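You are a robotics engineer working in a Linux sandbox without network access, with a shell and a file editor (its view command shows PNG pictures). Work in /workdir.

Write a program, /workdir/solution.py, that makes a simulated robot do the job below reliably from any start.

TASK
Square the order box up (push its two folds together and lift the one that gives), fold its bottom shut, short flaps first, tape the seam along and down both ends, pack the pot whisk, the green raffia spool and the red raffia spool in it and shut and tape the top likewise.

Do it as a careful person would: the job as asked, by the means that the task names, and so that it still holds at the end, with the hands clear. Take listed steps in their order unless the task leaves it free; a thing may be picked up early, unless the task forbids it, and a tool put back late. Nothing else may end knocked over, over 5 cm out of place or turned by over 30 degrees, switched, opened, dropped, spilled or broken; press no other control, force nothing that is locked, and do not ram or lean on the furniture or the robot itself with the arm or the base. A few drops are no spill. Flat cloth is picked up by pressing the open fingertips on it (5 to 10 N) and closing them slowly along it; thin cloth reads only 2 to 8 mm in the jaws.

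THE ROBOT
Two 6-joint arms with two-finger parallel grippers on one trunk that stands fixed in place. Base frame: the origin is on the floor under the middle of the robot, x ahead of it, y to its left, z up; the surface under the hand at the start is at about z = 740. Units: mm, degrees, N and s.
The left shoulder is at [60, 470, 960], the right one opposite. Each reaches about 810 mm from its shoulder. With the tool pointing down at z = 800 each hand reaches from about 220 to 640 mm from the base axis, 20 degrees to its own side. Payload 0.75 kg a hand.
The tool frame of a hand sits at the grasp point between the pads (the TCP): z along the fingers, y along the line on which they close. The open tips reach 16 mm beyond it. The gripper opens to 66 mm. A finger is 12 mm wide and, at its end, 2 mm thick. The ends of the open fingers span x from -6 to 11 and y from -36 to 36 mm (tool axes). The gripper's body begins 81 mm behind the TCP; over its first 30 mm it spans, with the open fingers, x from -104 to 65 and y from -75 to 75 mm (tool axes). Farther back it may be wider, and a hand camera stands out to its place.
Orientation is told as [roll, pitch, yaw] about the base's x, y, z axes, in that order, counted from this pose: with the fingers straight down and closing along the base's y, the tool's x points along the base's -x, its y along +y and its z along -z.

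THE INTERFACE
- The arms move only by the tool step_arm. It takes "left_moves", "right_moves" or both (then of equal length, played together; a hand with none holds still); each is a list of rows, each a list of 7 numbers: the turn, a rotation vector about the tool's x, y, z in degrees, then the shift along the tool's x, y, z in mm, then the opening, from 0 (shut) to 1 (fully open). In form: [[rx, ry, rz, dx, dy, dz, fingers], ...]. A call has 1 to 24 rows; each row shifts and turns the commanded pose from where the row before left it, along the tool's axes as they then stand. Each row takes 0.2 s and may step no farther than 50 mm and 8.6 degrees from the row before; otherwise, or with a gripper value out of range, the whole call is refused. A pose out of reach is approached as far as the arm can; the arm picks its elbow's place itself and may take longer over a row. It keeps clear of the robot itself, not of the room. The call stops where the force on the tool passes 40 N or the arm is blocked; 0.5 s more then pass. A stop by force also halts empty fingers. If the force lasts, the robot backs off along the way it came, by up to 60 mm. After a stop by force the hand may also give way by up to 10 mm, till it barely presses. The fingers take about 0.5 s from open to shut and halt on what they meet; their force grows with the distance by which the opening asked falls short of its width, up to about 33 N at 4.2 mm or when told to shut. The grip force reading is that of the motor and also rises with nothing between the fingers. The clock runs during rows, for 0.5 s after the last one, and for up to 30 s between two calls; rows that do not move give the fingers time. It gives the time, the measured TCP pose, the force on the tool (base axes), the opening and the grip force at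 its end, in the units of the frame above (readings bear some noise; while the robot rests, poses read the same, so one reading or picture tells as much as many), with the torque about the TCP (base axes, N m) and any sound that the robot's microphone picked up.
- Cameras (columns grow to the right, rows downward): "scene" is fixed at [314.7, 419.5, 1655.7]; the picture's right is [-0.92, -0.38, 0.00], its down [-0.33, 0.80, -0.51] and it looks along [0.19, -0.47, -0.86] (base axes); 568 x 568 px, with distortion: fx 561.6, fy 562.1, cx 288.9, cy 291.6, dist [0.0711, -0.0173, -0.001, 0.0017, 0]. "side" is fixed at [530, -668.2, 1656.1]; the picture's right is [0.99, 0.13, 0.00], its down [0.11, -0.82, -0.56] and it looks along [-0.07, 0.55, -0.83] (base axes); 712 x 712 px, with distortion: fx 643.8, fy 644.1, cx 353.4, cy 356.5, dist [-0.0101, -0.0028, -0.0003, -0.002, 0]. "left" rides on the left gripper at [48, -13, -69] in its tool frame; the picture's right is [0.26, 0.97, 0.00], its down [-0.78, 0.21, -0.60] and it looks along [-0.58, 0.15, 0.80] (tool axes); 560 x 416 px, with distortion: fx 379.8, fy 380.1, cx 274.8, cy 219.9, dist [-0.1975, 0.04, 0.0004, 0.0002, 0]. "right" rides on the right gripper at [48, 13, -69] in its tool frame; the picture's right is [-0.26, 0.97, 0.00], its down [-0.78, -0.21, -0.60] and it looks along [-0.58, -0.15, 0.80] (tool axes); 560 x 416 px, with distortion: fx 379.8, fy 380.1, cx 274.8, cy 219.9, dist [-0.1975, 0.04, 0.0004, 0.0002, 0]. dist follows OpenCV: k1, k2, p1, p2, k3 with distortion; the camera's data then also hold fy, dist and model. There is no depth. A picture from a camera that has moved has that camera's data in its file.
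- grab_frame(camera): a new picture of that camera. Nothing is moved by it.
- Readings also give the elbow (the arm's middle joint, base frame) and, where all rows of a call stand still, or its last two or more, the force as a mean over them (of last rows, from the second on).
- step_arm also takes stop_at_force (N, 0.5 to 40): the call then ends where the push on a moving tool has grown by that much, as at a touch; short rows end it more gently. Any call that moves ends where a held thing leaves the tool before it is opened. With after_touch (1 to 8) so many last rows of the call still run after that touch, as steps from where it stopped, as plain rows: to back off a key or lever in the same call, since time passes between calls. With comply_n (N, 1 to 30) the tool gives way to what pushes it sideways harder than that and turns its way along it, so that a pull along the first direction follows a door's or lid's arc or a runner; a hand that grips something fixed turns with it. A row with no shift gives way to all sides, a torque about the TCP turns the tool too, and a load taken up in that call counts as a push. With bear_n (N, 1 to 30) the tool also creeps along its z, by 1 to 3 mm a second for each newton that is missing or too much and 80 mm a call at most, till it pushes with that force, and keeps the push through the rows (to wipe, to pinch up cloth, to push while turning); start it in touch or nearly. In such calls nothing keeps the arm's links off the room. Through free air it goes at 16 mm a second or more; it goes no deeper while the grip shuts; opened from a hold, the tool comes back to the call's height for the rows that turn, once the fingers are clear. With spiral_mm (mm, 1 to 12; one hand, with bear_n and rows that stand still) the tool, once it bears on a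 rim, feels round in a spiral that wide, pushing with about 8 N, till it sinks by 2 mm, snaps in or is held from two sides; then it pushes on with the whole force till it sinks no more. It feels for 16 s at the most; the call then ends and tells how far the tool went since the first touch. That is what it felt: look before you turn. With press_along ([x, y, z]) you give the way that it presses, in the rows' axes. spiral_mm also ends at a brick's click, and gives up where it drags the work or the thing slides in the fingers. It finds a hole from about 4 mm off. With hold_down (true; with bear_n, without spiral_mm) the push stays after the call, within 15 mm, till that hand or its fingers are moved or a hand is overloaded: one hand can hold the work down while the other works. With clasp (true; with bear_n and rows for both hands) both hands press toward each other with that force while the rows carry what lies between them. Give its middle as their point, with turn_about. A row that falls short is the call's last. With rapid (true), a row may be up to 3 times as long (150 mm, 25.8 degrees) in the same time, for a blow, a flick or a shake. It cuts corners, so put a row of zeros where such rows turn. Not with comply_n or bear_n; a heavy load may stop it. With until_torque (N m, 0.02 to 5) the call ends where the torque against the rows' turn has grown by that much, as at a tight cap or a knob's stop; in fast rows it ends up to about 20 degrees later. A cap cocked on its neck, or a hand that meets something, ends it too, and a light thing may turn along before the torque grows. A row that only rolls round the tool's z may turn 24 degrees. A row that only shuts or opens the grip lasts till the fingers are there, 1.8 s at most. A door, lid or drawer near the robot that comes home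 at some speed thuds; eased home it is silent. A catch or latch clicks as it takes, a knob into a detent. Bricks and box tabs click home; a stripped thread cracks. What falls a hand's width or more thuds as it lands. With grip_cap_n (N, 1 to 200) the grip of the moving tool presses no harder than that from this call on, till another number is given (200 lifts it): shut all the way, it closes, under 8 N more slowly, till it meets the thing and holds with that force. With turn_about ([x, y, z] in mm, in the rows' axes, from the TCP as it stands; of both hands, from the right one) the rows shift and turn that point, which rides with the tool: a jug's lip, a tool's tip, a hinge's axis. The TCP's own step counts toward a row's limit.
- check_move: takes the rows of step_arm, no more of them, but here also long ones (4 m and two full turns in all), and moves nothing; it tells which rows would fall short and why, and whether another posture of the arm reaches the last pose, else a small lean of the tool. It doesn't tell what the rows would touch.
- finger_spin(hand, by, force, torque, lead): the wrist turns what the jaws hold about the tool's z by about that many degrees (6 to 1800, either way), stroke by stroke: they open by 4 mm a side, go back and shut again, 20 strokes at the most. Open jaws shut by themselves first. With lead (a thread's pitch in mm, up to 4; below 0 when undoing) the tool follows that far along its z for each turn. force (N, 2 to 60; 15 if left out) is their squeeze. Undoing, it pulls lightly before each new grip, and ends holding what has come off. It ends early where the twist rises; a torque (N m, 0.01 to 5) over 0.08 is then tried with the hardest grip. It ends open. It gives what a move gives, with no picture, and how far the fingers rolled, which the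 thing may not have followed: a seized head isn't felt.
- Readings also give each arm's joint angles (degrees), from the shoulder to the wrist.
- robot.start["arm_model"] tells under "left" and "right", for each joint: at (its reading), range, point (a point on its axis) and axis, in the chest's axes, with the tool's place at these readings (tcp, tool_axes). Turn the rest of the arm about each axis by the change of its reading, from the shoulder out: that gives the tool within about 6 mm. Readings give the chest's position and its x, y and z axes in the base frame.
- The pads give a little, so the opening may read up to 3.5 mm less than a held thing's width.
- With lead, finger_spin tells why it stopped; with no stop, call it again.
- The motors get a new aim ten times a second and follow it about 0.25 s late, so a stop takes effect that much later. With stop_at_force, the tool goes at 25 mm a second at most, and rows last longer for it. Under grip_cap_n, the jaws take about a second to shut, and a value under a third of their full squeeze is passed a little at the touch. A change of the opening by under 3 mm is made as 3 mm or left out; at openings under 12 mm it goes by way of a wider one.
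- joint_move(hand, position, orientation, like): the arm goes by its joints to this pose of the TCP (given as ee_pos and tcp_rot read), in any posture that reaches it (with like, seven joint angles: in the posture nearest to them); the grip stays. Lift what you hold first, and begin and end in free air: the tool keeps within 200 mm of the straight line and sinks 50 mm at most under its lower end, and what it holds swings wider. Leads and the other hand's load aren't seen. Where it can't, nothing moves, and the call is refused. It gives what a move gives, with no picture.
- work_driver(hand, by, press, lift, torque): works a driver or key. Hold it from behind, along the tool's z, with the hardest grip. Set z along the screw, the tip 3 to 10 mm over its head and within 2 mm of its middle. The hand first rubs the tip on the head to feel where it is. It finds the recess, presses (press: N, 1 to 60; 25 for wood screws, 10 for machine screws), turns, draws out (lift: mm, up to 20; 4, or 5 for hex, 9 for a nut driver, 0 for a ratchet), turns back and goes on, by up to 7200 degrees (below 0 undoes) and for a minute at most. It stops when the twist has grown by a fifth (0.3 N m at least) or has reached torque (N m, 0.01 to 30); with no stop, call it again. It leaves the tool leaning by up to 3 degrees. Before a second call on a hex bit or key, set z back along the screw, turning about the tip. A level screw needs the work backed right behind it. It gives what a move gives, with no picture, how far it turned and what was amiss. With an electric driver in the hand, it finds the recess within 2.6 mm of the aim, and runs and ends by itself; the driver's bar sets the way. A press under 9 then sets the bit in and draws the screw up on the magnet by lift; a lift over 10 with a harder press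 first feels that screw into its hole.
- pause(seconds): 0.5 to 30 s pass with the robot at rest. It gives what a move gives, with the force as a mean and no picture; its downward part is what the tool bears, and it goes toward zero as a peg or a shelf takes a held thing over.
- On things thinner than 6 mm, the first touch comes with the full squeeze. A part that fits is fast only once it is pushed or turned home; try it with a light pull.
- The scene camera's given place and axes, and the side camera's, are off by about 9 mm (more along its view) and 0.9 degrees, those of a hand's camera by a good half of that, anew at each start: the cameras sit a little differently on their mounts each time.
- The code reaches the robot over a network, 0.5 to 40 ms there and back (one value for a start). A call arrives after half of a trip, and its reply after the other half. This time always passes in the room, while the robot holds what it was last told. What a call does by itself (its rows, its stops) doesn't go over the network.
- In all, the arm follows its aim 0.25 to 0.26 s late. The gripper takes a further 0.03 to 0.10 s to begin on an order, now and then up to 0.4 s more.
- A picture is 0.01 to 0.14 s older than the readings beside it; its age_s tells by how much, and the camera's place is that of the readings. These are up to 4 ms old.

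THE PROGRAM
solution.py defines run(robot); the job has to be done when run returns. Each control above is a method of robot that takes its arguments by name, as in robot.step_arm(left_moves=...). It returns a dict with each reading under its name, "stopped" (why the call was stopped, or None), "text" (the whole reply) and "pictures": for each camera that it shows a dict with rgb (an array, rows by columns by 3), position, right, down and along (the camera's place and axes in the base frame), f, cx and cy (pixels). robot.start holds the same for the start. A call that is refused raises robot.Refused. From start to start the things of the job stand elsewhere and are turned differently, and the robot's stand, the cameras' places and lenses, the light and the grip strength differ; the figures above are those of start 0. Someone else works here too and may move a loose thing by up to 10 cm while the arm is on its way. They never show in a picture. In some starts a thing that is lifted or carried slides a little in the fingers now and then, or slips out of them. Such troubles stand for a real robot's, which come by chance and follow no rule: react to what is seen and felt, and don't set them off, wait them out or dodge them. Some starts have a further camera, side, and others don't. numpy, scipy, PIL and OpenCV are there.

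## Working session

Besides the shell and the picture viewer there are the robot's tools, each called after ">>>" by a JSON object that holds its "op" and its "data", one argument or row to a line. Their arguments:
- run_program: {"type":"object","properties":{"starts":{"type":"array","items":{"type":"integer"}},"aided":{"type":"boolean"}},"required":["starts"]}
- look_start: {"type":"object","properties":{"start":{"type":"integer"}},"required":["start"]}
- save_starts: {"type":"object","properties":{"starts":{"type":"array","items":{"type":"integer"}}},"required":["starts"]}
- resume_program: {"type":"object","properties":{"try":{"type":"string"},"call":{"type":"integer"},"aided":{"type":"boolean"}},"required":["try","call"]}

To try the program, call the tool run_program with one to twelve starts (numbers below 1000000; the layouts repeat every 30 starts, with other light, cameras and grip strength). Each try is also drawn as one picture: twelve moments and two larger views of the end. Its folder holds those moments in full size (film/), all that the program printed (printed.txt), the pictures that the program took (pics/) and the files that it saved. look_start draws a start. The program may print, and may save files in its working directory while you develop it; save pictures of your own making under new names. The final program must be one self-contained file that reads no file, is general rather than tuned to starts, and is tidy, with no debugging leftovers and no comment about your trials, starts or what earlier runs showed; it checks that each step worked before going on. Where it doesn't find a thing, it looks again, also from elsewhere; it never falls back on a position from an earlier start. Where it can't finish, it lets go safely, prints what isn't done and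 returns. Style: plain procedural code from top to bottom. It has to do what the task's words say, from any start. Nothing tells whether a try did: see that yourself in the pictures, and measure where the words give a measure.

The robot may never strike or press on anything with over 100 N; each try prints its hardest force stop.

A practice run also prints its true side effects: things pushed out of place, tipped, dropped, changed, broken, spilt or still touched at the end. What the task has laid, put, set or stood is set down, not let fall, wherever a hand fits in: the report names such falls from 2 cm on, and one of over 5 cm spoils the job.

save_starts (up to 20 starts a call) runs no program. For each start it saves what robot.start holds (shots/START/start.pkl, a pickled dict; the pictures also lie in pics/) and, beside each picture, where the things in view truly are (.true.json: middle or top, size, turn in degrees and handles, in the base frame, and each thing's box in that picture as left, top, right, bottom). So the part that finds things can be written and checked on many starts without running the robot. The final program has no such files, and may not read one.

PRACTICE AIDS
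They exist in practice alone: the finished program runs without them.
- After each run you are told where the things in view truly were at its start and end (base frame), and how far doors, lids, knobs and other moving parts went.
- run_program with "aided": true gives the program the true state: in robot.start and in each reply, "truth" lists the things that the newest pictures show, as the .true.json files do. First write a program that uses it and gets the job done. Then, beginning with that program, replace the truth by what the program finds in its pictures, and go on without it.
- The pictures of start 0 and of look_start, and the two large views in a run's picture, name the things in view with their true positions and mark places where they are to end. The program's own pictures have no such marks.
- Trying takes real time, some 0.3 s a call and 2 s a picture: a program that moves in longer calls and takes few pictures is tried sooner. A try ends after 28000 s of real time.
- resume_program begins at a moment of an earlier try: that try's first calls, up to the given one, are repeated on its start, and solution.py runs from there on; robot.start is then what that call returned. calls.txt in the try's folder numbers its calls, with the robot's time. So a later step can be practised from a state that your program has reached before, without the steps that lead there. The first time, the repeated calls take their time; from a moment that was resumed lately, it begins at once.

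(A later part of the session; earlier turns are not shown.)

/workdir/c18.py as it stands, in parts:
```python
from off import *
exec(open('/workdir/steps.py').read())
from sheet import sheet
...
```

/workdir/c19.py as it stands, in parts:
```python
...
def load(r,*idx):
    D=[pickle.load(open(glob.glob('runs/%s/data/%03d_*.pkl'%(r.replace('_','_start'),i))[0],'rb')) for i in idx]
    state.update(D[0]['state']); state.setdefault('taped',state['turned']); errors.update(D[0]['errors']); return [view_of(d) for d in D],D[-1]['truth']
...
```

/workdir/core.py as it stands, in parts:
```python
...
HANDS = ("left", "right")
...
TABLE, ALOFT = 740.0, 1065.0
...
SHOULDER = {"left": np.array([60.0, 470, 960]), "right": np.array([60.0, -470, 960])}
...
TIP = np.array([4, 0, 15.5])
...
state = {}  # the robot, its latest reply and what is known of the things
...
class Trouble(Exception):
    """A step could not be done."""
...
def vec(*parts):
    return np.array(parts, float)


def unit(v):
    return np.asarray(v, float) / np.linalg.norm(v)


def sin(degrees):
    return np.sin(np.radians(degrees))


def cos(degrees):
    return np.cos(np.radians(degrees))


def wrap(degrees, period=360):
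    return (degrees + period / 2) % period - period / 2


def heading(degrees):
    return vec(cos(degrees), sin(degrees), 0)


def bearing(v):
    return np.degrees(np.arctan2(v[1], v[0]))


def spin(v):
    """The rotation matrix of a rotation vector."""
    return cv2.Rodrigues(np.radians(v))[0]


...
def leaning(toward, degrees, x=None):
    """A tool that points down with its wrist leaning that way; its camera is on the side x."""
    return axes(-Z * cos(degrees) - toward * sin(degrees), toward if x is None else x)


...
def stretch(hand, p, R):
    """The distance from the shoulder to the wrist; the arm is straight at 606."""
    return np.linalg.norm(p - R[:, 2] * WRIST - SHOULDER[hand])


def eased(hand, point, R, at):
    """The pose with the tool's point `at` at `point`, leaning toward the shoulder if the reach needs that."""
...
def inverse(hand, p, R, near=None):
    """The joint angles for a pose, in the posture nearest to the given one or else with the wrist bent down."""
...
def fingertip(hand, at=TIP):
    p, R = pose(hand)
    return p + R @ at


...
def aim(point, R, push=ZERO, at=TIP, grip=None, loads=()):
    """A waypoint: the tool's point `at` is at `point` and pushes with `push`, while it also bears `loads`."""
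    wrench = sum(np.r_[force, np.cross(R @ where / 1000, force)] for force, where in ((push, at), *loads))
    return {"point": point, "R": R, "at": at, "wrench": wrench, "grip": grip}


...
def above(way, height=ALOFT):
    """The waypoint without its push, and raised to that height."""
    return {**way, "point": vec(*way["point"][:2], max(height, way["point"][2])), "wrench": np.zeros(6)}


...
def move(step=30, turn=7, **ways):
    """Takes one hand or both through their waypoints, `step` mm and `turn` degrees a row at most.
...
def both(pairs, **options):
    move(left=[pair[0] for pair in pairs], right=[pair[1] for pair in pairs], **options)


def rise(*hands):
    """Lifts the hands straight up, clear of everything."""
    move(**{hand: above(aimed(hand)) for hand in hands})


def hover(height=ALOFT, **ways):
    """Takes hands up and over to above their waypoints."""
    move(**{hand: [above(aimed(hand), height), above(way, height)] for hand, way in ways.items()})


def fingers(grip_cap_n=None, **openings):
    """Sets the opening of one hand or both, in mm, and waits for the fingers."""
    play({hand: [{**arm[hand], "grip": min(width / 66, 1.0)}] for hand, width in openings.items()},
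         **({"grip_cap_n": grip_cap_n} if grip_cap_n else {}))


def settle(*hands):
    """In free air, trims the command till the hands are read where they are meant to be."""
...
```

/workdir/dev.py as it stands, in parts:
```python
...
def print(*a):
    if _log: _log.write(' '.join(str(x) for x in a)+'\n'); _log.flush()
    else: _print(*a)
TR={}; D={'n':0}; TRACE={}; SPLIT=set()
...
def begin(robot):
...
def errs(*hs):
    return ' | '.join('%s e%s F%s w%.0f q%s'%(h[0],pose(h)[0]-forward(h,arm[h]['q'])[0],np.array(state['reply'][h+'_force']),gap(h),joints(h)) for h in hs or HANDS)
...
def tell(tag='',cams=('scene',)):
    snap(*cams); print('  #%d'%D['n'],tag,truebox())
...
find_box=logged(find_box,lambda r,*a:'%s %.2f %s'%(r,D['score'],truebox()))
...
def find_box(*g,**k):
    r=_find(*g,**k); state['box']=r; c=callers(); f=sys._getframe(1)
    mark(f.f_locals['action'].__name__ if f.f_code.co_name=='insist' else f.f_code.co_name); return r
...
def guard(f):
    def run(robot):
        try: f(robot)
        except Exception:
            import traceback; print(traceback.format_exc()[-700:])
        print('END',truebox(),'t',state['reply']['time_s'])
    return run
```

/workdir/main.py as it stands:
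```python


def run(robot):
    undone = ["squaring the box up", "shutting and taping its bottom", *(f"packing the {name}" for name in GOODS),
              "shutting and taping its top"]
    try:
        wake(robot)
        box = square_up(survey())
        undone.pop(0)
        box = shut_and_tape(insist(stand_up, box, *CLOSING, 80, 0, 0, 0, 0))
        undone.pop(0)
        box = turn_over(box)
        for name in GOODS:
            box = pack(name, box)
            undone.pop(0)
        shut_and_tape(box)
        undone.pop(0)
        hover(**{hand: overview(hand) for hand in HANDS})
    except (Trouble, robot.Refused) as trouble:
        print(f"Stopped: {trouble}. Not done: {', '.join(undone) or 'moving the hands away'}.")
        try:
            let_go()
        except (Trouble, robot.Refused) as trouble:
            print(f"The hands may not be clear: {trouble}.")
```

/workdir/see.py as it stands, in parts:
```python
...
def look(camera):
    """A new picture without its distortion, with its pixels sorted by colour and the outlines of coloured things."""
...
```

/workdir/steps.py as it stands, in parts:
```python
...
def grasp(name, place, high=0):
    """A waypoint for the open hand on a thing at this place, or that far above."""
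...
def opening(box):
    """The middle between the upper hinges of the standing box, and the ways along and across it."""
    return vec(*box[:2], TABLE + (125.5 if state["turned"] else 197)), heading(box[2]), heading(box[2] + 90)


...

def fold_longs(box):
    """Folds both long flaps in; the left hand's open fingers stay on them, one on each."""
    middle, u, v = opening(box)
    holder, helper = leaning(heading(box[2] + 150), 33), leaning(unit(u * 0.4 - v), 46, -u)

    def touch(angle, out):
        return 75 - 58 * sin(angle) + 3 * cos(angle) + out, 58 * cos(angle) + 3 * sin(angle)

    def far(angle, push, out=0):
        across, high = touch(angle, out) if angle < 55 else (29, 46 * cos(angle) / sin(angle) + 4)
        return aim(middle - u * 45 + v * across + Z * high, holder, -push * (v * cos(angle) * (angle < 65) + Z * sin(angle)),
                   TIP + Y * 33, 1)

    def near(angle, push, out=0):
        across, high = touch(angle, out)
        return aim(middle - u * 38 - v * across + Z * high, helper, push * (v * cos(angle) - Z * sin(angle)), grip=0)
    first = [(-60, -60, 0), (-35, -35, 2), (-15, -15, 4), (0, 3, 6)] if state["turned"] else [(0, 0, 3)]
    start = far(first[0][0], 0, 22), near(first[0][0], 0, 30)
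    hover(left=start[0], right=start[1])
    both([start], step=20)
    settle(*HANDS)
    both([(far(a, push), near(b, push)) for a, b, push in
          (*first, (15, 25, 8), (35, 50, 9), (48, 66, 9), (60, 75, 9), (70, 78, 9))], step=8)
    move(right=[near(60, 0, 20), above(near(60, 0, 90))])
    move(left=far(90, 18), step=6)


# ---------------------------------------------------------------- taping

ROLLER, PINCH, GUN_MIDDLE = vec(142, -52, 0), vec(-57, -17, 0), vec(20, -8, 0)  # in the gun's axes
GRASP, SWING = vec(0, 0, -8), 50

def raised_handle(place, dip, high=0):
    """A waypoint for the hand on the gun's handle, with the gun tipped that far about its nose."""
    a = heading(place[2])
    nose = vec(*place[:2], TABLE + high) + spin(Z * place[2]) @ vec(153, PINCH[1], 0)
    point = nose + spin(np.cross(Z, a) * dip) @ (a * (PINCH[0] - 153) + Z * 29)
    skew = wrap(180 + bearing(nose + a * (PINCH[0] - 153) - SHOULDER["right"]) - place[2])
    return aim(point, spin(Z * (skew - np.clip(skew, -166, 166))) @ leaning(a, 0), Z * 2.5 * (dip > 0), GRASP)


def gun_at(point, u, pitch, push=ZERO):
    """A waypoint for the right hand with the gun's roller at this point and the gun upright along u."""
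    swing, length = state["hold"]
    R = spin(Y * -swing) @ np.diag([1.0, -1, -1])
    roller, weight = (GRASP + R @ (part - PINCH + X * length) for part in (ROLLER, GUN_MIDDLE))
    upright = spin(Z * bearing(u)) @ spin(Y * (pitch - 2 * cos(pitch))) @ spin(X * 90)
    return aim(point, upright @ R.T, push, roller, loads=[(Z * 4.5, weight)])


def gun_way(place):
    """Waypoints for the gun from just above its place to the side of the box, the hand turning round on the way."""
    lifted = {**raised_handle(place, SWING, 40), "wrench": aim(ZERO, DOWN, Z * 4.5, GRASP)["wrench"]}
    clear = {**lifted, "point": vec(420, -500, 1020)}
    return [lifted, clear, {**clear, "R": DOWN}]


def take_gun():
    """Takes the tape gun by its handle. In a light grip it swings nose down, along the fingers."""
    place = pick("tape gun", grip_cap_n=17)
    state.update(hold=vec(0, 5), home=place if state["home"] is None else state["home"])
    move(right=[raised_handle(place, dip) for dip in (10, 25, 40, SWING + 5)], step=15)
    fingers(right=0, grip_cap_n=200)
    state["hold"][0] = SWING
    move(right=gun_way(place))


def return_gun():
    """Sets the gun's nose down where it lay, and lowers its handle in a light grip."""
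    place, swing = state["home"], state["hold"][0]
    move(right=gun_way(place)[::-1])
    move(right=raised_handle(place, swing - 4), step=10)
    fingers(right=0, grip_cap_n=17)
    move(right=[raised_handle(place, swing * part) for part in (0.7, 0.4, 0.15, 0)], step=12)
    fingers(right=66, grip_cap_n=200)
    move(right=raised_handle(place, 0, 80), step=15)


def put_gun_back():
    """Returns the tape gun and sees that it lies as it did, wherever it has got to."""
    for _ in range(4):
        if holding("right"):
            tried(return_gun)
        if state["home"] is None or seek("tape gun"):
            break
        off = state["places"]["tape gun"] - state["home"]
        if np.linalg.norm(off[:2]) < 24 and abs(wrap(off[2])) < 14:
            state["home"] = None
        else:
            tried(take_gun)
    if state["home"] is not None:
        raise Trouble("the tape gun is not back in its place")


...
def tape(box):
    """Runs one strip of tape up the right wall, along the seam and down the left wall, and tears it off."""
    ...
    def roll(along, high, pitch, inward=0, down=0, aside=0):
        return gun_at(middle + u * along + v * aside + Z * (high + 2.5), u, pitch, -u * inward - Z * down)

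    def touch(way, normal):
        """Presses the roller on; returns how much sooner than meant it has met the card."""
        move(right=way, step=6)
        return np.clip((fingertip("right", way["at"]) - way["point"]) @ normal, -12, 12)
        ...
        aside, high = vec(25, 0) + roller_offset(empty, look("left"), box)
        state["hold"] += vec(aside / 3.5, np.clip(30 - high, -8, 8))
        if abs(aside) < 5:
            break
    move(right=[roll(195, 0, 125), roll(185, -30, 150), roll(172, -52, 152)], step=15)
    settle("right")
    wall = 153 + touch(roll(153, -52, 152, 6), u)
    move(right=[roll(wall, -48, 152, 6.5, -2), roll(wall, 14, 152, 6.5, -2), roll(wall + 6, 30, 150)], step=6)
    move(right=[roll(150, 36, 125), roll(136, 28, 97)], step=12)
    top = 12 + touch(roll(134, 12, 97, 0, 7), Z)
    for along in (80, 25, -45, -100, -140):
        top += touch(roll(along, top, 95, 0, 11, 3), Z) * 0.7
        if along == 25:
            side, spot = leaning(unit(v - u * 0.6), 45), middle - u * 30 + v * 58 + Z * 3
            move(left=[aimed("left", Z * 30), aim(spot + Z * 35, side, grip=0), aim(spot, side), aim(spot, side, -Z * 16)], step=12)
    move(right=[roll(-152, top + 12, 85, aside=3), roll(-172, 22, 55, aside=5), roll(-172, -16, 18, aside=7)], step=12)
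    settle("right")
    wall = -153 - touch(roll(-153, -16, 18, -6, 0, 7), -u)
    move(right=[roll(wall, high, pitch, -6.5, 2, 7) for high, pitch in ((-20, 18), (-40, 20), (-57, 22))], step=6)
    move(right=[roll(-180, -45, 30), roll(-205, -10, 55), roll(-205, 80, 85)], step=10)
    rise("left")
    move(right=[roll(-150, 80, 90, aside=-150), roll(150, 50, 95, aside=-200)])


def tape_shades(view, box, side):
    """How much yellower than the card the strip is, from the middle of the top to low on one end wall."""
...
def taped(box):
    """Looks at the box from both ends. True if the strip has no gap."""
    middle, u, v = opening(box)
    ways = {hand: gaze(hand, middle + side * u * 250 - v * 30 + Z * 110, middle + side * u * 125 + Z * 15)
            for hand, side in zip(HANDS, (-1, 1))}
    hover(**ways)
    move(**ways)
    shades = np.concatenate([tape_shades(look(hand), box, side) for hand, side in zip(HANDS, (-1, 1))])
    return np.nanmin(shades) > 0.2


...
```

View /workdir/v/a.png

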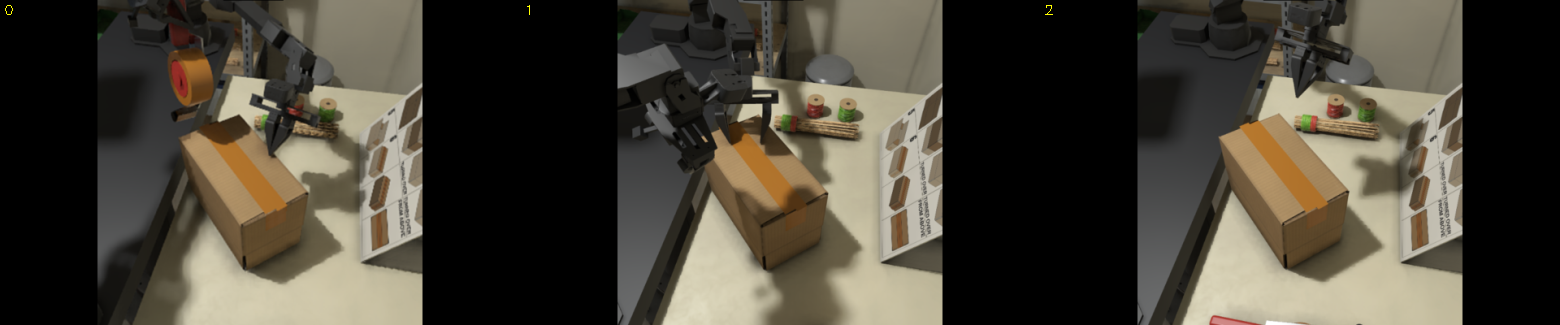

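```bash
cd /workdir; ./V 5 310 076_3:392,394,396,398,400,402,404,406,408,4:r; python3 - <<'E'
import pickle,glob,numpy as np
for s in (0,1,3,18):
  last=None
  for f in sorted(glob.glob('/workdir/runs/076_start%d/data/*.pkl'%s)):
    d=pickle.load(open(f,'rb')); g=d['truth'].get('red tape gun')
    if g and (last is None or np.abs(np.array(g['centre'])-last).max()>3) and g['centre'][2]<800: print(s,f[-14:],g['centre'],g['yaw'],g.get('tilt')); last=np.array(g['centre'])
E
```

```text
0 /004_scene.pkl [607.0, -591.0, 769.0] 20.0 0
1 /005_scene.pkl [559.0, -411.0, 769.0] -14.0 0
1 /236_right.pkl [570.0, -417.0, 769.0] -12.0 0
1 /320_right.pkl [574.0, -414.0, 769.0] -8.0 0
1 /398_right.pkl [580.0, -418.0, 769.0] -9.0 0
3 /004_scene.pkl [501.0, -443.0, 769.0] 6.0 0
3 /246_right.pkl [498.0, -439.0, 769.0] 13.0 0
3 /320_right.pkl [504.0, -438.0, 769.0] 10.0 0
3 /392_right.pkl [420.0, -419.0, 767.0] -2.0 176
18 /005_scene.pkl [501.0, -464.0, 769.0] 14.0 0
18 /220_right.pkl [514.0, -454.0, 769.0] 15.0 0
```

View /workdir/v/a.png

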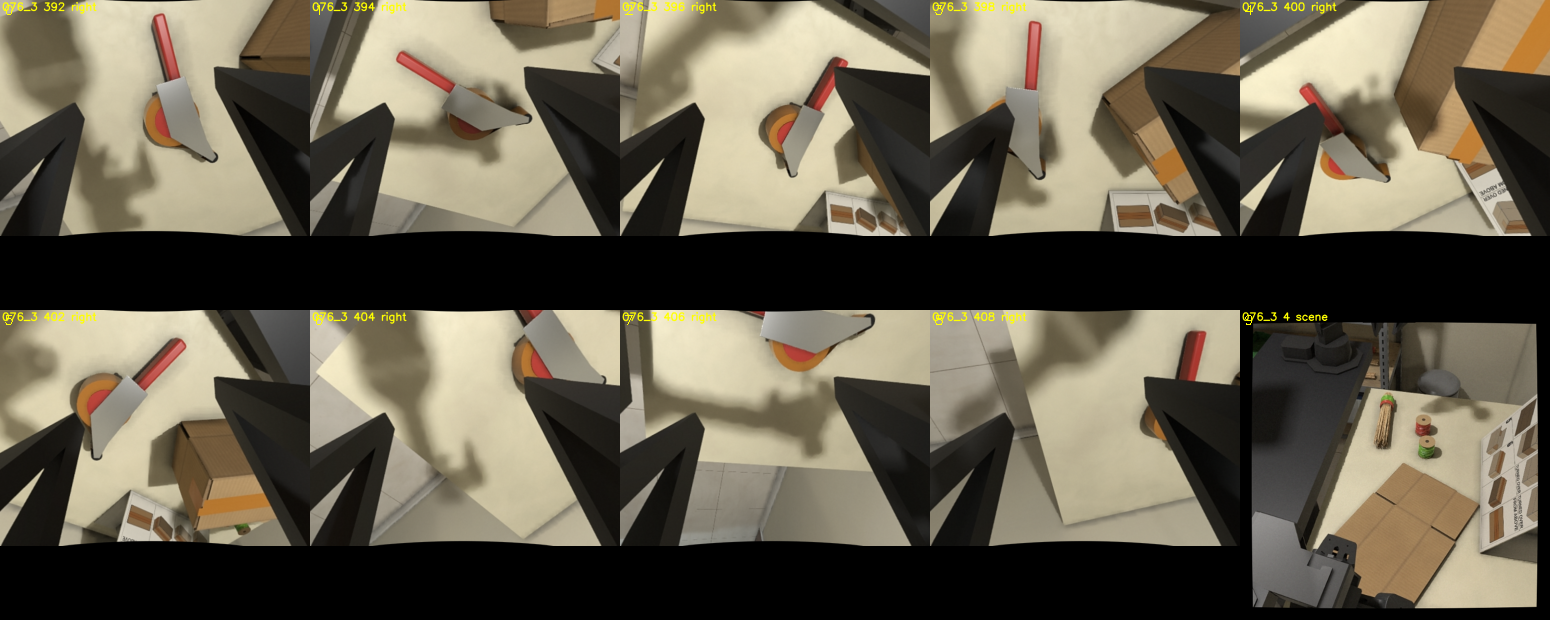

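```bash
cd /workdir; cp steps.py old/steps_076.py; python3 - <<'E'
import re
s=open('steps.py').read()
def sub(a,b,new):
    global s
    i=s.index(a); j=s.index(b,i); s=s[:i]+new+s[j:]
sub('def fold_longs(box):','# ---------------------------------------------------------------- taping','''def fold_longs(box):
    """Folds the near long flap in, then the far one. The left hand's open fingers stay on them, one on each.

    The left hand first backs the far flap near its hinge; then the right hand's lower finger backs the near wall."""
    middle, u, v = opening(box)
    tools = leaning(heading(box[2] + 150), 33), leaning(unit(u * 0.4 - v), 46, -u)

    def tips(*fingertips):
        return [aim(middle - u * (46 + 4 * side) + side * v * across + Z * high, R, -side * v * inward - Z * down, TIP + Y * 33, 1)
                for side, R, (across, high, inward, down) in zip((1, -1), tools, fingertips)]

    def outside_flaps(off, inward):
        near, far = np.minimum(box[6:], 0)
        return tips((78 + off - 72 * sin(far), 35 + far / 6, inward, 0), (78 + off * 1.5 - 58 * sin(near), 58 * cos(near), inward, 0))
    start = outside_flaps(19, 0)
    hover(left=start[0], right=start[1])
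    both([start], step=20)
    settle(*HANDS)
    both([outside_flaps(0, 4)] + [tips((78, 35, near[2], 0), near) for near in
                                  ((70, 57, 8, 1), (55, 54, 8, 3), (35, 43, 6, 6), (30, 22, 4, 9), (30, 3, 2, 14))], step=8)
    both([tips(far, (30, 3, far[2] / 2, 14)) for far in
          ((85, 54, 0, 0), (78, 54, 8, 0), (55, 50, 9, 4), (37, 39, 7, 7), (29, 20, 3, 11), (29, 4, 0, 18))], step=8)
    away = tips((29, 4, 0, 18), (85, 60, 0, 0))[1]
    move(right=[away, above(away)])
    if abs(fingertip("left", start[0]["at"])[2] - middle[2] - 3) > 12:
        raise Trouble("the left hand does not rest on level flaps")


''')
sub('def raised_handle(','def gun_at(','''def slant(place):
    """How far the hand leans back along the handle of a gun that lies far off."""
    return np.clip((np.linalg.norm(place[:2] - SHOULDER["right"][:2]) - 430) * 0.17, 0, 30)


def raised_handle(place, dip, high=0):
    """A waypoint for the hand on the gun's handle, with the gun tipped that far about its nose."""
    a = heading(place[2])
    nose = vec(*place[:2], TABLE + high) + spin(Z * place[2]) @ vec(153, PINCH[1], 0)
    point = nose + spin(np.cross(Z, a) * dip) @ (a * (PINCH[0] - 153) + Z * 29)
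    skew = wrap(180 + bearing(nose + a * (PINCH[0] - 153) - SHOULDER["right"]) - place[2])
    R = spin(Z * (skew - np.clip(skew, -166, 166))) @ leaning(-a, slant(place), a)
    return aim(point, R, Z * 2.5 * (dip > 0), GRASP)


''')
s=s.replace('lifted = {**raised_handle(place, SWING, 40), "wrench"','lifted = {**raised_handle(place, SWING - slant(place), 40), "wrench"')
s=s.replace('move(right=[raised_handle(place, dip) for dip in (10, 25, 40, SWING + 5)], step=15)','move(right=[raised_handle(place, (SWING + 5 - slant(place)) * part) for part in (0.2, 0.45, 0.7, 1)], step=15)')
s=s.replace('''    place, swing = state["home"], state["hold"][0]
    move(right=gun_way(place)[::-1])
    move(right=raised_handle(place, swing - 4), step=10)
    fingers(right=0, grip_cap_n=17)
    move(right=[raised_handle(place, swing * part)''','''    place = state["home"]
    dip = state["hold"][0] - slant(place)
    move(right=gun_way(place)[::-1])
    move(right=raised_handle(place, dip - 4), step=10)
    fingers(right=0, grip_cap_n=17)
    move(right=[raised_handle(place, dip * part)''')
s=s.replace('abs(wrap(off[2])) < 14','abs(wrap(off[2])) < 19')
s=s.replace('''    for along in (80, 25, -45, -100, -140):''','''    for along in (94, 54, 14, -26, -66, -106, -142):''').replace('if along == 25:','if along == 14:')
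s=s.replace('''    rise("left")
    move(right=[roll(-150, 80, 90, aside=-150), roll(150, 50, 95, aside=-200)])''','''    rise("left")
    move(right=[roll(-150, 80, 90, aside=-90), roll(150, 50, 95, aside=-130)])''')
s=s.replace('''    return np.nanmin(shades) > 0.2''','''    return not np.any(shades < np.r_[[0.2] * 15, [0.06] * 5])''').replace('shades = np.concatenate([tape_shades(look(hand), box, side) for hand, side in zip(HANDS, (-1, 1))])','shades = np.array([tape_shades(look(hand), box, side) for hand, side in zip(HANDS, (-1, 1))])')
open('steps.py','w').write(s)
E
cat > c20.py <<'E'
exec(open('core.py').read()+open('see.py').read()+open('steps.py').read())
np.set_printoptions(precision=0,suppress=True,linewidth=200)
for pl in [(607,-591,20),(559,-411,-14),(501,-443,6),(501,-464,14),(532,-633,34),(557,-617,5),(499,-601,10),(680,-650,20),(430,-400,0),(620,-560,-10),(600,-400,25),(660,-420,-5)]:
    pl=vec(*pl); sl=slant(pl); out=[]
    for w in [grasp('tape gun',pl),raised_handle(pl,55-sl)]+gun_way(pl):
        p,R=eased('right',w['point'],w['R'],w['at']); q=inverse('right',p,R); out.append('%d%s'%(stretch('right',p,R),q[3:]))
    print(pl,'%.0f'%sl,*out)
E
python3 c20.py
```

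```text
[ 607. -591.   20.] 22 468[ 27.  35. 117.] 514[ 17.  52. 132.] 510[ 17.  55. 132.] 380[ 13.  58. 144.] 440[ 0. 81. -5.]
[ 559. -411.  -14.] 12 405[ -10.   30. -149.] 493[  -5.   58. -158.] 488[  -5.   61. -158.] 405[  -2.   67. -169.] 440[ 0. 81. -5.]
[ 501. -443.    6.] 2 379[  1.  36. 165.] 510[  0.  73. 167.] 506[  0.  76. 167.] 435[  1.  79. 160.] 440[ 0. 81. -5.]
[ 501. -464.   14.] 2 384[  1.  37. 161.] 512[  0.  73. 166.] 508[  0.  76. 165.] 435[  1.  79. 161.] 440[ 0. 81. -5.]
[ 532. -633.   34.] 12 463[ 15.  45. 106.] 519[ 11.  67. 120.] 519[ 11.  71. 120.] 413[  8.  71. 135.] 440[ 0. 81. -5.]
[ 557. -617.    5.] 15 428[ 14.  31. 140.] 504[  8.  57. 152.] 500[  7.  59. 151.] 397[  3.  64. 168.] 440[ 0. 81. -5.]
[ 499. -601.   10.] 5 403[  4.  37. 143.] 510[  2.  70. 152.] 507[  2.  73. 151.] 427[  1.  76. 164.] 440[ 0. 81. -5.]
[ 680. -650.   20.] 30 542[ 32.  44. 113.] 567[ 25.  56. 124.] 564[ 25.  58. 125.] 357[ 21.  51. 137.] 440[ 0. 81. -5.]
[ 430. -400.    0.] 0 317[   0.   31. -166.] 458[   0.   69. -169.] 455[   0.   73. -168.] 440[  0.  81. 180.] 440[ 0. 81. -5.]
[ 620. -560.  -10.] 23 437[ 17.  22. 149.] 491[  9.  42. 158.] 486[  9.  45. 159.] 371[  5.  54. 168.] 440[ 0. 81. -5.]
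[ 600. -400.   25.] 19 437[ 17.  28. 141.] 500[  9.  50. 153.] 495[  9.  52. 153.] 390[ 13.  62. 140.] 440[ 0. 81. -5.]
[ 660. -420.   -5.] 29 453[ -26.   19. -140.] 489[ -14.   34. -154.] 484[ -14.   36. -155.] 351[  -5.   46. -171.] 440[ 0. 81. -5.]
```

```bash
cd /workdir; cat > e1.py <<'E'
TRACE['touch']=gunrep; TRACE['tape']=gunrep
def go(r):
    begin(r); box=state['box']; 
    fold_longs(box); tell(errs()); box=find_box((*box[:6],90,90),box,free=['right'])
    take_gun(); tape(box); put_gun_back(); print('home',TR['red tape gun']['centre'],TR['red tape gun']['yaw']); box=find_box(box,(*box[:6],30,30)); print(taped(box))
run=guard(go)
E
./mk see.py steps.py main.py dev.py e1.py
```

```text
(no output)
```

>>> {"op": "resume_program", "data": {
  "try": "076_start0",
  "call": 164,
  "aided": true
}}

```text
start 0: the program ran to its end; ended at 522 s after 124 calls; force stops 0; side effects: order box is still touched; picture: runs/081_start0/film.png
truly, at the start (base frame, mm): order box middle [511.0, -188.0, 742.0], turned -96.0 degrees; pot whisk middle [432.0, 15.0, 764.0], turned -86.0 degrees; order box inside top [457.0, -182.0, 818.0], turned -96.0 degrees; green raffia spool middle [552.0, 115.0, 768.0], turned -164.0 degrees; red raffia spool middle [372.0, 189.0, 768.0], turned 163.0 degrees; order box left bottom flap middle [423.0, -116.0, 748.0], turned to 0.0 degrees (shut 90.0, open 0.0); order box back bottom flap middle [397.0, -327.0, 751.0], turned to 0.0 degrees (shut 90.0, open 0.0); order box front bottom flap middle [413.0, -178.0, 742.0], turned to 0.0 degrees (shut 90.0, open 0.0); order box right bottom flap middle [394.0, -389.0, 744.0], turned to -0.0 degrees (shut 90.0, open 0.0); order box back wall middle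 [495.0, -337.0, 751.0], turned to 178.0 degrees (shut 90.0, open 0.0); order box left wall middle [518.0, -126.0, 748.0], turned to 2.0 degrees (shut 90.0, open 0.0); order box right wall middle [488.0, -400.0, 744.0], turned to 2.0 degrees (shut 90.0, open 0.0); order box back top flap middle [593.0, -348.0, 751.0], turned to 0.0 degrees (shut 90.0, open 0.0); order box front top flap middle [609.0, -199.0, 742.0], turned to 0.0 degrees (shut 90.0, open 0.0); order box left top flap middle [612.0, -136.0, 748.0], turned to 0.0 degrees (shut 90.0, open 0.0); order box right top flap middle [583.0, -410.0, 744.0], turned to -0.0 degrees (shut 90.0, open 0.0)
truly, at the end (base frame, mm): order box middle [173.0, 110.0, 840.0], turned -90.0 degrees; pot whisk middle [490.0, 170.0, 764.0], turned -97.0 degrees; order box inside top [226.0, 110.0, 918.0], turned -90.0 degrees; green raffia spool middle [557.0, 252.0, 768.0], turned -165.0 degrees; red raffia spool middle [387.0, 254.0, 768.0], turned 166.0 degrees; order box back bottom flap middle [260.0, 104.0, 937.0], turned to 89.3 degrees (shut 90.0, open 0.0); order box back wall middle [317.0, 104.0, 893.0], turned to 92.6 degrees (shut 90.0, open 0.0); order box left bottom flap middle [224.0, 208.0, 918.0], turned to 91.7 degrees (shut 90.0, open 0.0); order box right bottom flap middle [227.0, 6.0, 919.0], turned to 92.5 degrees (shut 90.0, open 0.0); order box front bottom flap middle [188.0, 110.0, 911.0], turned to 89.1 degrees (shut 90.0, open 0.0); order box left wall middle [245.0, 246.0, 867.0], turned to 87.4 degrees (shut 90.0, open 0.0); order box back top flap middle [351.0, 104.0, 801.0], turned to 0.7 degrees (shut 90.0, open 0.0); order box right wall middle [245.0, -32.0, 867.0], turned to 87.4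 degrees (shut 90.0, open 0.0); order box left top flap middle [279.0, 246.0, 778.0], turned to 0.3 degrees (shut 90.0, open 0.0); order box right top flap middle [278.0, -33.0, 778.0], turned to -1.4 degrees (shut 90.0, open 0.0); order box front top flap middle [208.0, 110.0, 747.0], turned to 0.7 degrees (shut 90.0, open 0.0)
truly, parts that move: order box left bottom flap turns from 90 (shut) to 0 (open) degrees: 0 at the start, 0 to 92.2 on the way, 91.7 at the end; order box back bottom flap turns from 90 (shut) to 0 (open) degrees: 0 at the start, -0.1 to 90.4 on the way, 89.3 at the end; order box front bottom flap turns from 90 (shut) to 0 (open) degrees: 0 at the start, 0 to 90.4 on the way, 89.1 at the end; order box right bottom flap turns from 90 (shut) to 0 (open) degrees: -0 at the start, -0 to 93.1 on the way, 92.5 at the end; order box back wall turns from 90 (shut) to 0 (open) degrees: 178 at the start, 90.8 to 178 on the way, 92.6 at the end; order box left wall turns from 90 (shut) to 0 (open) degrees: 2 at the start, 2 to 89.2 on the way, 87.4 at the end; order box right wall turns from 90 (shut) to 0 (open) degrees: 2 at the start, 2 to 89.2 on the way, 87.4 at the end; order box back top flap turns from 90 (shut) to 0 (open) degrees: 0 at the start, -3.3 to 1.5 on the way, 0.7 at the end
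```

```bash
cd /workdir; ./L 190 | grep -v 'heard: rip' | sed 's/yaw //; s/ top .*//' 
```

```text
081_start0

resumed 076_start0/state/290.4.pkl fold_shorts 0.6
  #172 l e[-7 -2 1] F[2 -4 24] w66 q[61 38 59 12 52 -23] | r e[-3 1 -1] F[1 2 -5] w66 q[42 -29 131 27 38 68] T[381 -157 876] -45 wz 100 th 88 bot 92 93 90 90
go@175 #175 [384 -156 -45 87 90 90 90 90] 0.89 T[381 -157 876] -45 th 88 bot 92 93 90 90
#183 reach_for tape  0.79 [615 -585 22] err [8 6]
  #191  plan [260 -81 40] e [-1 1 4] true [260 -88 45] uns [1 -8 1] rel [50 -0] c [-1 -0] w22 [382 -156 876] -45 th 88 bot 92 93 90 90
  #193  plan [200 -26 30] e [-2 3 0] true [200 -31 32] uns [2 -8 1] rel [50 0] c [-0 0] w22
#197 roller_offset [-34 31]
  #199  plan [200 -26 30] e [-2 0 -4] true [199 -24 26] uns [0 1 -0] rel [50 -0] c [-1 -2] w22
#201 roller_offset [-25 29]
  #203  plan [172 -1 -52] e [3 1 2] true [175 0 -53] uns [1 0 -3] rel [50 0] c [-5 -3] w22
  #206  plan [153 -1 -52] e [-1 -3 -8] true [152 -5 -62] uns [0 -2 -2] rel [50 1] c [-2 -2] w22  ripx1
  #208  plan [158 -1 30] e [2 -0 -7] true [161 -3 19] uns [1 -2 -4] rel [50 1] c [-4 -2] w22  rip, ripx1
  #210  plan [136 -1 28] e [-1 3 -5] true [140 4 22] uns [5 2 -1] rel [50 1] c [-1 -2] w22
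  #212  plan [134 -1 12] e [6 -3 -5] true [143 -0 8] uns [3 3 0] rel [50 0] c [-2 -2] w22
  #214  plan [94 3 8] e [44 -11 -5] true [149 -4 2] uns [11 4 -1] rel [50 3] c [-1 -2] w22
  #216  plan [54 3 4] e [65 -17 -22] true [153 -23 -19] uns [34 -9 -1] rel [47 12] c [8 4] w25  ripx1
  #218  plan [14 3 -4] e [87 -14 -17] true [159 -29 -16] uns [57 -19 5] rel [42 20] c [18 11] w28 [377 -159 876] -46 th 88 bot 92 93 90 90
  #220  plan [13 6 -4] e [4 -7 -14] true [156 -7 -25] uns [139 -6 -6] rel [46 4] c [16 4] w22 [313 -52 876] -59 th 88 bot 92 92 90 90
  #222  plan [-26 -3 -13] e [34 -1 -21] true [155 -13 -39] uns [147 -9 -5] rel [45 5] c [16 6] w22  ripx1
  #224  plan [-65 -13 -21] e [60 5 -18] true [158 -24 -43] uns [164 -16 -4] rel [42 10] c [19 9] w24 [313 -51 876] -59 th 87 bot 92 92 90 90
  #226  plan [-104 -22 -29] e [78 13 -17] true [168 -37 -41] uns [193 -27 5] rel [35 18] c [25 15] w27 [312 -51 876] -59 th 87 bot 92 92 90 90
   #227 touch:1159 stopped in row 5 (right hand): the arm was blocked;
  #230  plan [-117 -81 -33] e [-7 -9 2] true [161 -31 -43] uns [285 58 -11] rel [42 6] c [36 6] w22 [270 84 872] -81 th 87 bot 91 92 90 90
  #233  plan [-137 -105 -10] e [-15 -5 17] true [146 -32 6] uns [297 77 -1] rel [41 2] c [34 4] w22 [261 102 870] -85 wz 99 th 87 bot 91 92 90 90
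  #235  plan [-124 -90 -12] e [-1 8 4] true [174 -17 -8] uns [299 65 -1] rel [42 3] c [30 4] w22 [269 106 872] -84 th 87 bot 91 92 90 90
   #236 tape:1184 heard: snap
  #237  plan [-111 -100 -46] e [-1 9 8] true [209 -53 -31] uns [321 37 7] rel [17 1] c [14 14] w22 [245 108 865] -90 wz 94 th 87 bot 91 92 90 90
  #240  plan [-146 -144 90] e [-16 -10 8] true [148 -73 102] uns [310 82 4] rel [30 -0] c [40 16] w22 [245 108 867] -90 wz 94 th 87 bot 91 92 90 90
  #242  plan [-146 -144 90] e [-16 -10 9] true [148 -73 102] uns [310 81 3] rel [30 -0] c [40 16] w22
  #244  plan [198 13 60] e [-12 -7 0] true [492 97 60] uns [306 90 0] rel [33 -1] c [41 12] w22 [245 108 867] -90 wz 94 th 87 bot 91 92 89 90
#261 reach_for tape  0.82 [621 -560 21] err [6 7]
home [606.0, -569.0, 769.0] 20.0
^^^
  File "solution.py", line 1502, in go
    take_gun(); tape(box); put_gun_back(); print('home',TR['red tape gun']['centre'],TR['red tape gun']['yaw']); box=find_box(box,(*box[:6],30,30)); print(taped(box))
                                                                                                                     ~~~~~~~~^^^^^^^^^^^^^^^^^^^^^^
  File "solution.py", line 1483, in find_box
    r=_find(*g,**k); state['box']=r; c=callers(); f=sys._getframe(1)
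  File "solution.py", line 1440, in wrapped
    r=f(*a,**k); t=say(r,*a)
  File "solution.py", line 691, in find_box
    raise Trouble("the box does not look as it should")
<run_path>.Trouble: the box does not look as it should

END T[245 107 867] -90 wz 94 th 87 bot 91 92 89 89
```

```bash
cd /workdir; for r in 059 060 061 062 070; do echo == $r; grep -h "plan" runs/${r}_*/log.txt | sed 's/  */ /g; s/uns \[[^]]*\]//; s/c \[[^]]*\]//; s/\[[0-9 -]*\] yaw.*top [0-9 -]*//; s/e \[[^]]*\]//' | awk '/plan \[1[0-9][0-9] |plan \[[0-9][0-9] /' | tail -9 | cut -c1-110; done
```

```text
== 059
== 060
== 061
 #201 plan [136 0 28]  true [136 4 28]  rel [47 2]  w22 
 #203 plan [134 0 12]  true [138 -4 10]  rel [46 3]  w22 
 #205 plan [80 0 9]  true [70 -6 11]  rel [45 1]  w22 ripx1
 #207 plan [25 0 8]  true [15 -6 10]  rel [45 -0]  w22 rip, ripx1
 #209 plan [25 0 8]  true [13 -7 11]  rel [45 0]  w22 
 #211 plan [25 0 8]  true [11 -6 11]  rel [45 -1]  w22 
 #213 plan [25 0 8]  true [11 -6 11]  rel [45 -1]  w22 
 #215 plan [25 0 8]  true [12 -7 11]  rel [45 0]  w22 
 #248 plan [147 -202 50]  true [152 -208 53]  rel [47 -0]  w22 
== 062
== 070
 #507 plan [136 -0 31]  true [133 3 32]  rel [49 1]  w22 
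 #509 plan [134 -0 15]  true [134 -0 11]  rel [49 1]  w22 
 #511 plan [80 3 11]  true [77 -1 12]  rel [48 0]  w22 ripx1
 #513 plan [25 3 10]  true [23 -0 11]  rel [48 -0]  w22 ripx1
 #515 plan [25 3 10]  true [23 -1 11]  rel [48 0]  w22 
 #517 plan [25 3 10]  true [23 -1 11]  rel [48 0]  w22 
 #519 plan [25 3 10]  true [23 -1 11]  rel [48 0]  w22 
 #521 plan [25 3 10]  true [23 -2 11]  rel [48 1]  w22 
 #556 plan [150 -200 51]  true [165 -209 54]  rel [48 -0]  w22 
```

```bash
cd /workdir; python3 - <<'E'
s=open('steps.py').read()
s=s.replace('''    move(right=[roll(150, 36, 125), roll(136, 28, 97)], step=12)
    top = 12 + touch(roll(134, 12, 97, 0, 7), Z)
    for along in (94, 54, 14, -26, -66, -106, -142):''','''    move(right=[roll(150, 38, 125), roll(112, 32, 97)], step=12)
    top = 12 + touch(roll(108, 12, 97, 0, 10), Z)
    for along in (94, 54, 14, -26, -66, -106, -142):''')
open('steps.py','w').write(s)
E
./mk see.py steps.py main.py dev.py e1.py
```

```text
(no output)
```

>>> {"op": "resume_program", "data": {
  "try": "076_start0",
  "call": 164,
  "aided": true
}}

```text
start 0: the program ran to its end; ended at 454 s after 98 calls; force stops 0; side effects: none; picture: runs/082_start0/film.png
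truly, at the start (base frame, mm): order box middle [511.0, -188.0, 742.0], turned -96.0 degrees; pot whisk middle [432.0, 15.0, 764.0], turned -86.0 degrees; order box inside top [457.0, -182.0, 818.0], turned -96.0 degrees; green raffia spool middle [552.0, 115.0, 768.0], turned -164.0 degrees; red raffia spool middle [372.0, 189.0, 768.0], turned 163.0 degrees; order box left bottom flap middle [423.0, -116.0, 748.0], turned to 0.0 degrees (shut 90.0, open 0.0); order box back bottom flap middle [397.0, -327.0, 751.0], turned to 0.0 degrees (shut 90.0, open 0.0); order box front bottom flap middle [413.0, -178.0, 742.0], turned to 0.0 degrees (shut 90.0, open 0.0); order box right bottom flap middle [394.0, -389.0, 744.0], turned to -0.0 degrees (shut 90.0, open 0.0); order box back wall middle [495.0, -337.0, 751.0], turned to 178.0 degrees (shut 90.0, open 0.0); order box left wall middle [518.0, -126.0, 748.0], turned to 2.0 degrees (shut 90.0, open 0.0); order box right wall middle [488.0, -400.0, 744.0], turned to 2.0 degrees (shut 90.0, open 0.0); order box back top flap middle [593.0, -348.0, 751.0], turned to 0.0 degrees (shut 90.0, open 0.0); order box front top flap middle [609.0, -199.0, 742.0], turned to 0.0 degrees (shut 90.0, open 0.0); order box left top flap middle [612.0, -136.0, 748.0], turned to 0.0 degrees (shut 90.0, open 0.0); order box right top flap middle [583.0, -410.0, 744.0], turned to -0.0 degrees (shut 90.0, open 0.0)
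truly, at the end (base frame, mm): order box middle [326.0, -204.0, 876.0], turned -45.0 degrees; pot whisk middle [456.0, 161.0, 764.0], turned -91.0 degrees; order box inside top [381.0, -150.0, 931.0], turned -45.0 degrees; green raffia spool middle [557.0, 252.0, 768.0], turned -165.0 degrees; red raffia spool middle [379.0, 251.0, 768.0], turned 163.0 degrees; order box left bottom flap middle [310.0, -82.0, 932.0], turned to 92.2 degrees (shut 90.0, open 0.0); order box right bottom flap middle [455.0, -223.0, 931.0], turned to 92.9 degrees (shut 90.0, open 0.0); order box left wall middle [285.0, -54.0, 876.0], turned to 87.6 degrees (shut 90.0, open 0.0); order box right wall middle [481.0, -251.0, 876.0], turned to 87.6 degrees (shut 90.0, open 0.0); order box front bottom flap middle [353.0, -178.0, 937.0], turned to 90.3 degrees (shut 90.0, open 0.0); order box back bottom flap middle [412.0, -128.0, 937.0], turned to 90.4 degrees (shut 90.0, open 0.0); order box left top flap middle [285.0, -54.0, 782.0], turned to 0.0 degrees (shut 90.0, open 0.0); order box right top flap middle [481.0, -252.0, 782.0], turned to -0.0 degrees (shut 90.0, open 0.0); order box back wall middle [439.0, -101.0, 876.0], turned to 92.4 degrees (shut 90.0, open 0.0); order box front top flap middle [326.0, -204.0, 778.0], turned to 0.3 degrees (shut 90.0, open 0.0); order box back top flap middle [440.0, -101.0, 778.0], turned to -0.1 degrees (shut 90.0, open 0.0)
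truly, parts that move: order box left bottom flap turns from 90 (shut) to 0 (open) degrees: 0 at the start, 0 to 93.1 on the way, 92.2 at the end; order box back bottom flap turns from 90 (shut) to 0 (open) degrees: 0 at the start, -0.1 to 90.4 on the way, 90.4 at the end; order box front bottom flap turns from 90 (shut) to 0 (open) degrees: 0 at the start, 0 to 90.4 on the way, 90.3 at the end; order box right bottom flap turns from 90 (shut) to 0 (open) degrees: -0 at the start, -0 to 93.1 on the way, 92.9 at the end; order box back wall turns from 90 (shut) to 0 (open) degrees: 178 at the start, 90.8 to 178 on the way, 92.4 at the end; order box left wall turns from 90 (shut) to 0 (open) degrees: 2 at the start, 2 to 89.2 on the way, 87.6 at the end; order box right wall turns from 90 (shut) to 0 (open) degrees: 2 at the start, 2 to 89.2 on the way, 87.6 at the end; order box back top flap turns from 90 (shut) to 0 (open) degrees: 0 at the start, -2.4 to 1.5 on the way, -0.1 at the end
```

```bash
cd /workdir; ./L 190 | grep -v 'heard: rip' | sed 's/yaw //; s/ top .*//; s/ th 8. bot 92 9.//' | tail -42
```

```text
082_start0

resumed 076_start0/state/290.4.pkl fold_shorts 0.6
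  #172 l e[-1 0 1] F[2 -3 22] w66 q[61 38 59 12 52 -23] | r e[1 -2 0] F[0 1 -6] w66 q[41 -29 131 28 38 66] T[382 -156 876] -45 wz 100 th 88 bot 93 93 90 90
go@175 #175 [384 -157 -45 88 90 90 90 90] 0.88 T[382 -156 876] -45 th 88 bot 93 93 90 90
#184 reach_for tape  0.78 [615 -585 23] err [8 6]
  #192  plan [260 -81 40] e [1 2 1] true [264 -96 44] uns [3 -17 2] rel [48 -0] c [-1 2] w22 [382 -156 876] -45 th 88 bot 93 93 90 90
  #194  plan [200 -25 30] e [-2 3 0] true [202 -39 34] uns [3 -17 3] rel [48 1] c [2 2] w22
#197 roller_offset [-43 30]
  #199  plan [200 -25 30] e [1 -2 -1] true [203 -25 33] uns [2 3 3] rel [48 -0] c [-2 -4] w22
#203 roller_offset [-26 30]
  #205  plan [172 -0 -52] e [3 1 -4] true [178 1 -57] uns [3 -0 -2] rel [48 1] c [-4 -3] w22
  #207  plan [153 -0 -52] e [-4 1 -9] true [152 2 -61] uns [3 1 -1] rel [48 1] c [-2 -3] w22  ripx1
  #209  plan [155 -0 30] e [0 2 -6] true [160 1 20] uns [5 -0 -5] rel [48 2] c [-2 -3] w22  ripx1
  #211  plan [112 -0 32] e [-1 1 -4] true [118 4 30] uns [7 3 2] rel [48 1] c [-0 -3] w22
  #213  plan [108 -0 12] e [2 -3 -4] true [115 -3 10] uns [5 -0 2] rel [47 1] c [-1 -2] w22  ripx1
  #215  plan [94 3 9] e [2 -3 -2] true [96 -4 11] uns [-0 -4 4] rel [45 -1] c [-3 -0] w22  ripx1
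  #217  plan [54 3 7] e [3 -2 -1] true [57 -6 10] uns [0 -6 3] rel [45 -0] c [-1 -0] w22  ripx1
  #219  plan [14 3 7] e [2 -0 -0] true [16 -4 10] uns [-1 -6 4] rel [45 -0] c [-1 -0] w22  ripx1
  #221  plan [14 3 7] e [1 -0 -0] true [12 -4 11] uns [-2 -7 5] rel [45 -1] c [-1 -0] w22 [382 -156 876] -45 th 88 bot 93 93 90 90
  #223  plan [-26 3 7] e [2 -2 -0] true [-25 -7 11] uns [-1 -8 4] rel [45 0] c [1 -0] w22  ripx1
  #225  plan [-66 3 7] e [1 -2 0] true [-68 -5 12] uns [-3 -6 5] rel [45 -1] c [-1 -0] w22 [382 -156 875] -45 th 88 bot 93 93 90 90
  #227  plan [-106 3 8] e [1 -1 0] true [-106 -3 12] uns [-1 -5 4] rel [45 -1] c [-2 0] w22  ripx1
  #229  plan [-142 3 7] e [-8 -7 -9] true [-153 -11 1] uns [-3 -7 4] rel [44 -1] c [-1 2] w22 [383 -155 876] -45 th 88 bot 93 93 90 90
  #232  plan [-172 7 -16] e [-1 -1 -7] true [-176 -2 -25] uns [-3 -9 -3] rel [44 -1] c [-1 0] w22 [383 -155 876] -45 90 90
  #235  plan [-153 7 -16] e [4 3 -4] true [-154 1 -24] uns [-4 -9 -5] rel [44 -1] c [-2 -1] w22  ripx1
  #237  plan [-149 7 -56] e [1 -0 -8] true [-153 -5 -68] uns [-4 -12 -4] rel [43 -2] c [-3 -1] w22 [382 -155 876] -45 90 90
   #238 tape:1185 heard: snap
  #240  plan [-205 0 80] e [4 3 -6] true [-204 -5 77] uns [-3 -8 2] rel [44 -1] c [-1 1] w22 [382 -155 876] -45 90 90
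  #242  plan [-205 0 80] e [3 2 -6] true [-203 -8 77] uns [-1 -11 2] rel [44 -1] c [1 1] w22 [382 -152 876] -45 90 90
  #244  plan [150 -130 50] e [8 -2 3] true [159 -145 57] uns [1 -13 4] rel [44 -1] c [-0 1] w22
home [608.0, -591.0, 769.0] 24.0
go@258 #258 [384 -153 -45 88 90 90 74 88] 0.90 T[382 -152 876] -45 90 90
#261 tape_shades min 0.43 med 0.49 nan 0
#262 tape_shades min 0.13 med 0.56 nan 0 [61 61 61 61 61 60 60 59 57 56 56 54 54 53 52 13 13 14 14 14]
True
END T[382 -152 876] -45 wz 100 90 90
```

>>> {"op": "resume_program", "data": {
  "try": "076_start1",
  "call": 170,
  "aided": true
}}

```text
start 1: the program ran to its end; ended at 481 s after 97 calls; force stops 0; side effects: none; picture: runs/083_start1/film.png
truly, at the start (base frame, mm): order box middle [440.0, 24.0, 742.0], turned -73.0 degrees; pot whisk middle [502.0, 256.0, 764.0], turned -90.0 degrees; order box inside top [388.0, 9.0, 818.0], turned -73.0 degrees; green raffia spool middle [316.0, 254.0, 768.0], turned 142.0 degrees; red raffia spool middle [427.0, 340.0, 768.0], turned 110.0 degrees; order box front bottom flap middle [345.0, -4.0, 742.0], turned to 0.0 degrees (shut 90.0, open 0.0); order box left bottom flap middle [331.0, 57.0, 748.0], turned to 0.0 degrees (shut 90.0, open 0.0); order box back bottom flap middle [388.0, -148.0, 751.0], turned to 0.0 degrees (shut 90.0, open 0.0); order box left wall middle [422.0, 84.0, 748.0], turned to 2.0 degrees (shut 90.0, open 0.0); order box right bottom flap middle [410.0, -207.0, 744.0], turned to -0.0 degrees (shut 90.0, open 0.0); order box back wall middle [483.0, -119.0, 751.0], turned to 178.0 degrees (shut 90.0, open 0.0); order box left top flap middle [513.0, 112.0, 748.0], turned to 0.0 degrees (shut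 90.0, open 0.0); order box right wall middle [501.0, -179.0, 744.0], turned to 2.0 degrees (shut 90.0, open 0.0); order box front top flap middle [534.0, 53.0, 742.0], turned to 0.0 degrees (shut 90.0, open 0.0); order box back top flap middle [578.0, -91.0, 751.0], turned to 0.0 degrees (shut 90.0, open 0.0)
truly, at the end (base frame, mm): order box middle [337.0, -200.0, 876.0], turned -49.0 degrees; pot whisk middle [466.0, 328.0, 764.0], turned -100.0 degrees; order box inside top [395.0, -149.0, 931.0], turned -49.0 degrees; green raffia spool middle [340.0, 395.0, 768.0], turned 148.0 degrees; red raffia spool middle [433.0, 382.0, 768.0], turned 108.0 degrees; order box right bottom flap middle [465.0, -226.0, 931.0], turned to 93.5 degrees (shut 90.0, open 0.0); order box left bottom flap middle [329.0, -76.0, 932.0], turned to 92.5 degrees (shut 90.0, open 0.0); order box right wall middle [489.0, -256.0, 876.0], turned to 87.7 degrees (shut 90.0, open 0.0); order box left wall middle [305.0, -47.0, 876.0], turned to 87.7 degrees (shut 90.0, open 0.0); order box front bottom flap middle [366.0, -175.0, 937.0], turned to 90.3 degrees (shut 90.0, open 0.0); order box back bottom flap middle [428.0, -128.0, 937.0], turned to 90.4 degrees (shut 90.0, open 0.0); order box right top flap middle [489.0, -256.0, 782.0], turned to 0.0 degrees (shut 90.0, open 0.0); order box left top flap middle [304.0, -46.0, 782.0], turned to -1.2 degrees (shut 90.0, open 0.0); order box back wall middle [456.0, -103.0, 876.0], turned to 92.3 degrees (shut 90.0, open 0.0); red tape gun middle [560.0, -412.0, 769.0], turned -12.0 degrees; order box front top flap middle [338.0, -200.0, 778.0], turned to 1.0 degrees (shut 90.0, open 0.0)
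truly, parts that move: order box front bottom flap turns from 90 (shut) to 0 (open) degrees: 0 at the start, 0 to 90.5 on the way, 90.3 at the end; order box left bottom flap turns from 90 (shut) to 0 (open) degrees: 0 at the start, -12.3 to 155.3 on the way, 92.5 at the end; order box back bottom flap turns from 90 (shut) to 0 (open) degrees: 0 at the start, -12.5 to 90.4 on the way, 90.4 at the end; order box left wall turns from 90 (shut) to 0 (open) degrees: 2 at the start, 2 to 135 on the way, 87.7 at the end; order box right bottom flap turns from 90 (shut) to 0 (open) degrees: -0 at the start, -12.5 to 157.2 on the way, 93.5 at the end; order box back wall turns from 90 (shut) to 0 (open) degrees: 178 at the start, 45 to 178 on the way, 92.3 at the end; order box left top flap turns from 90 (shut) to 0 (open) degrees: 0 at the start, -1.4 to 0.2 on the way, -1.2 at the end; order box right wall turns from 90 (shut) to 0 (open) degrees: 2 at the start, 2 to 135 on the way, 87.7 at the end
```

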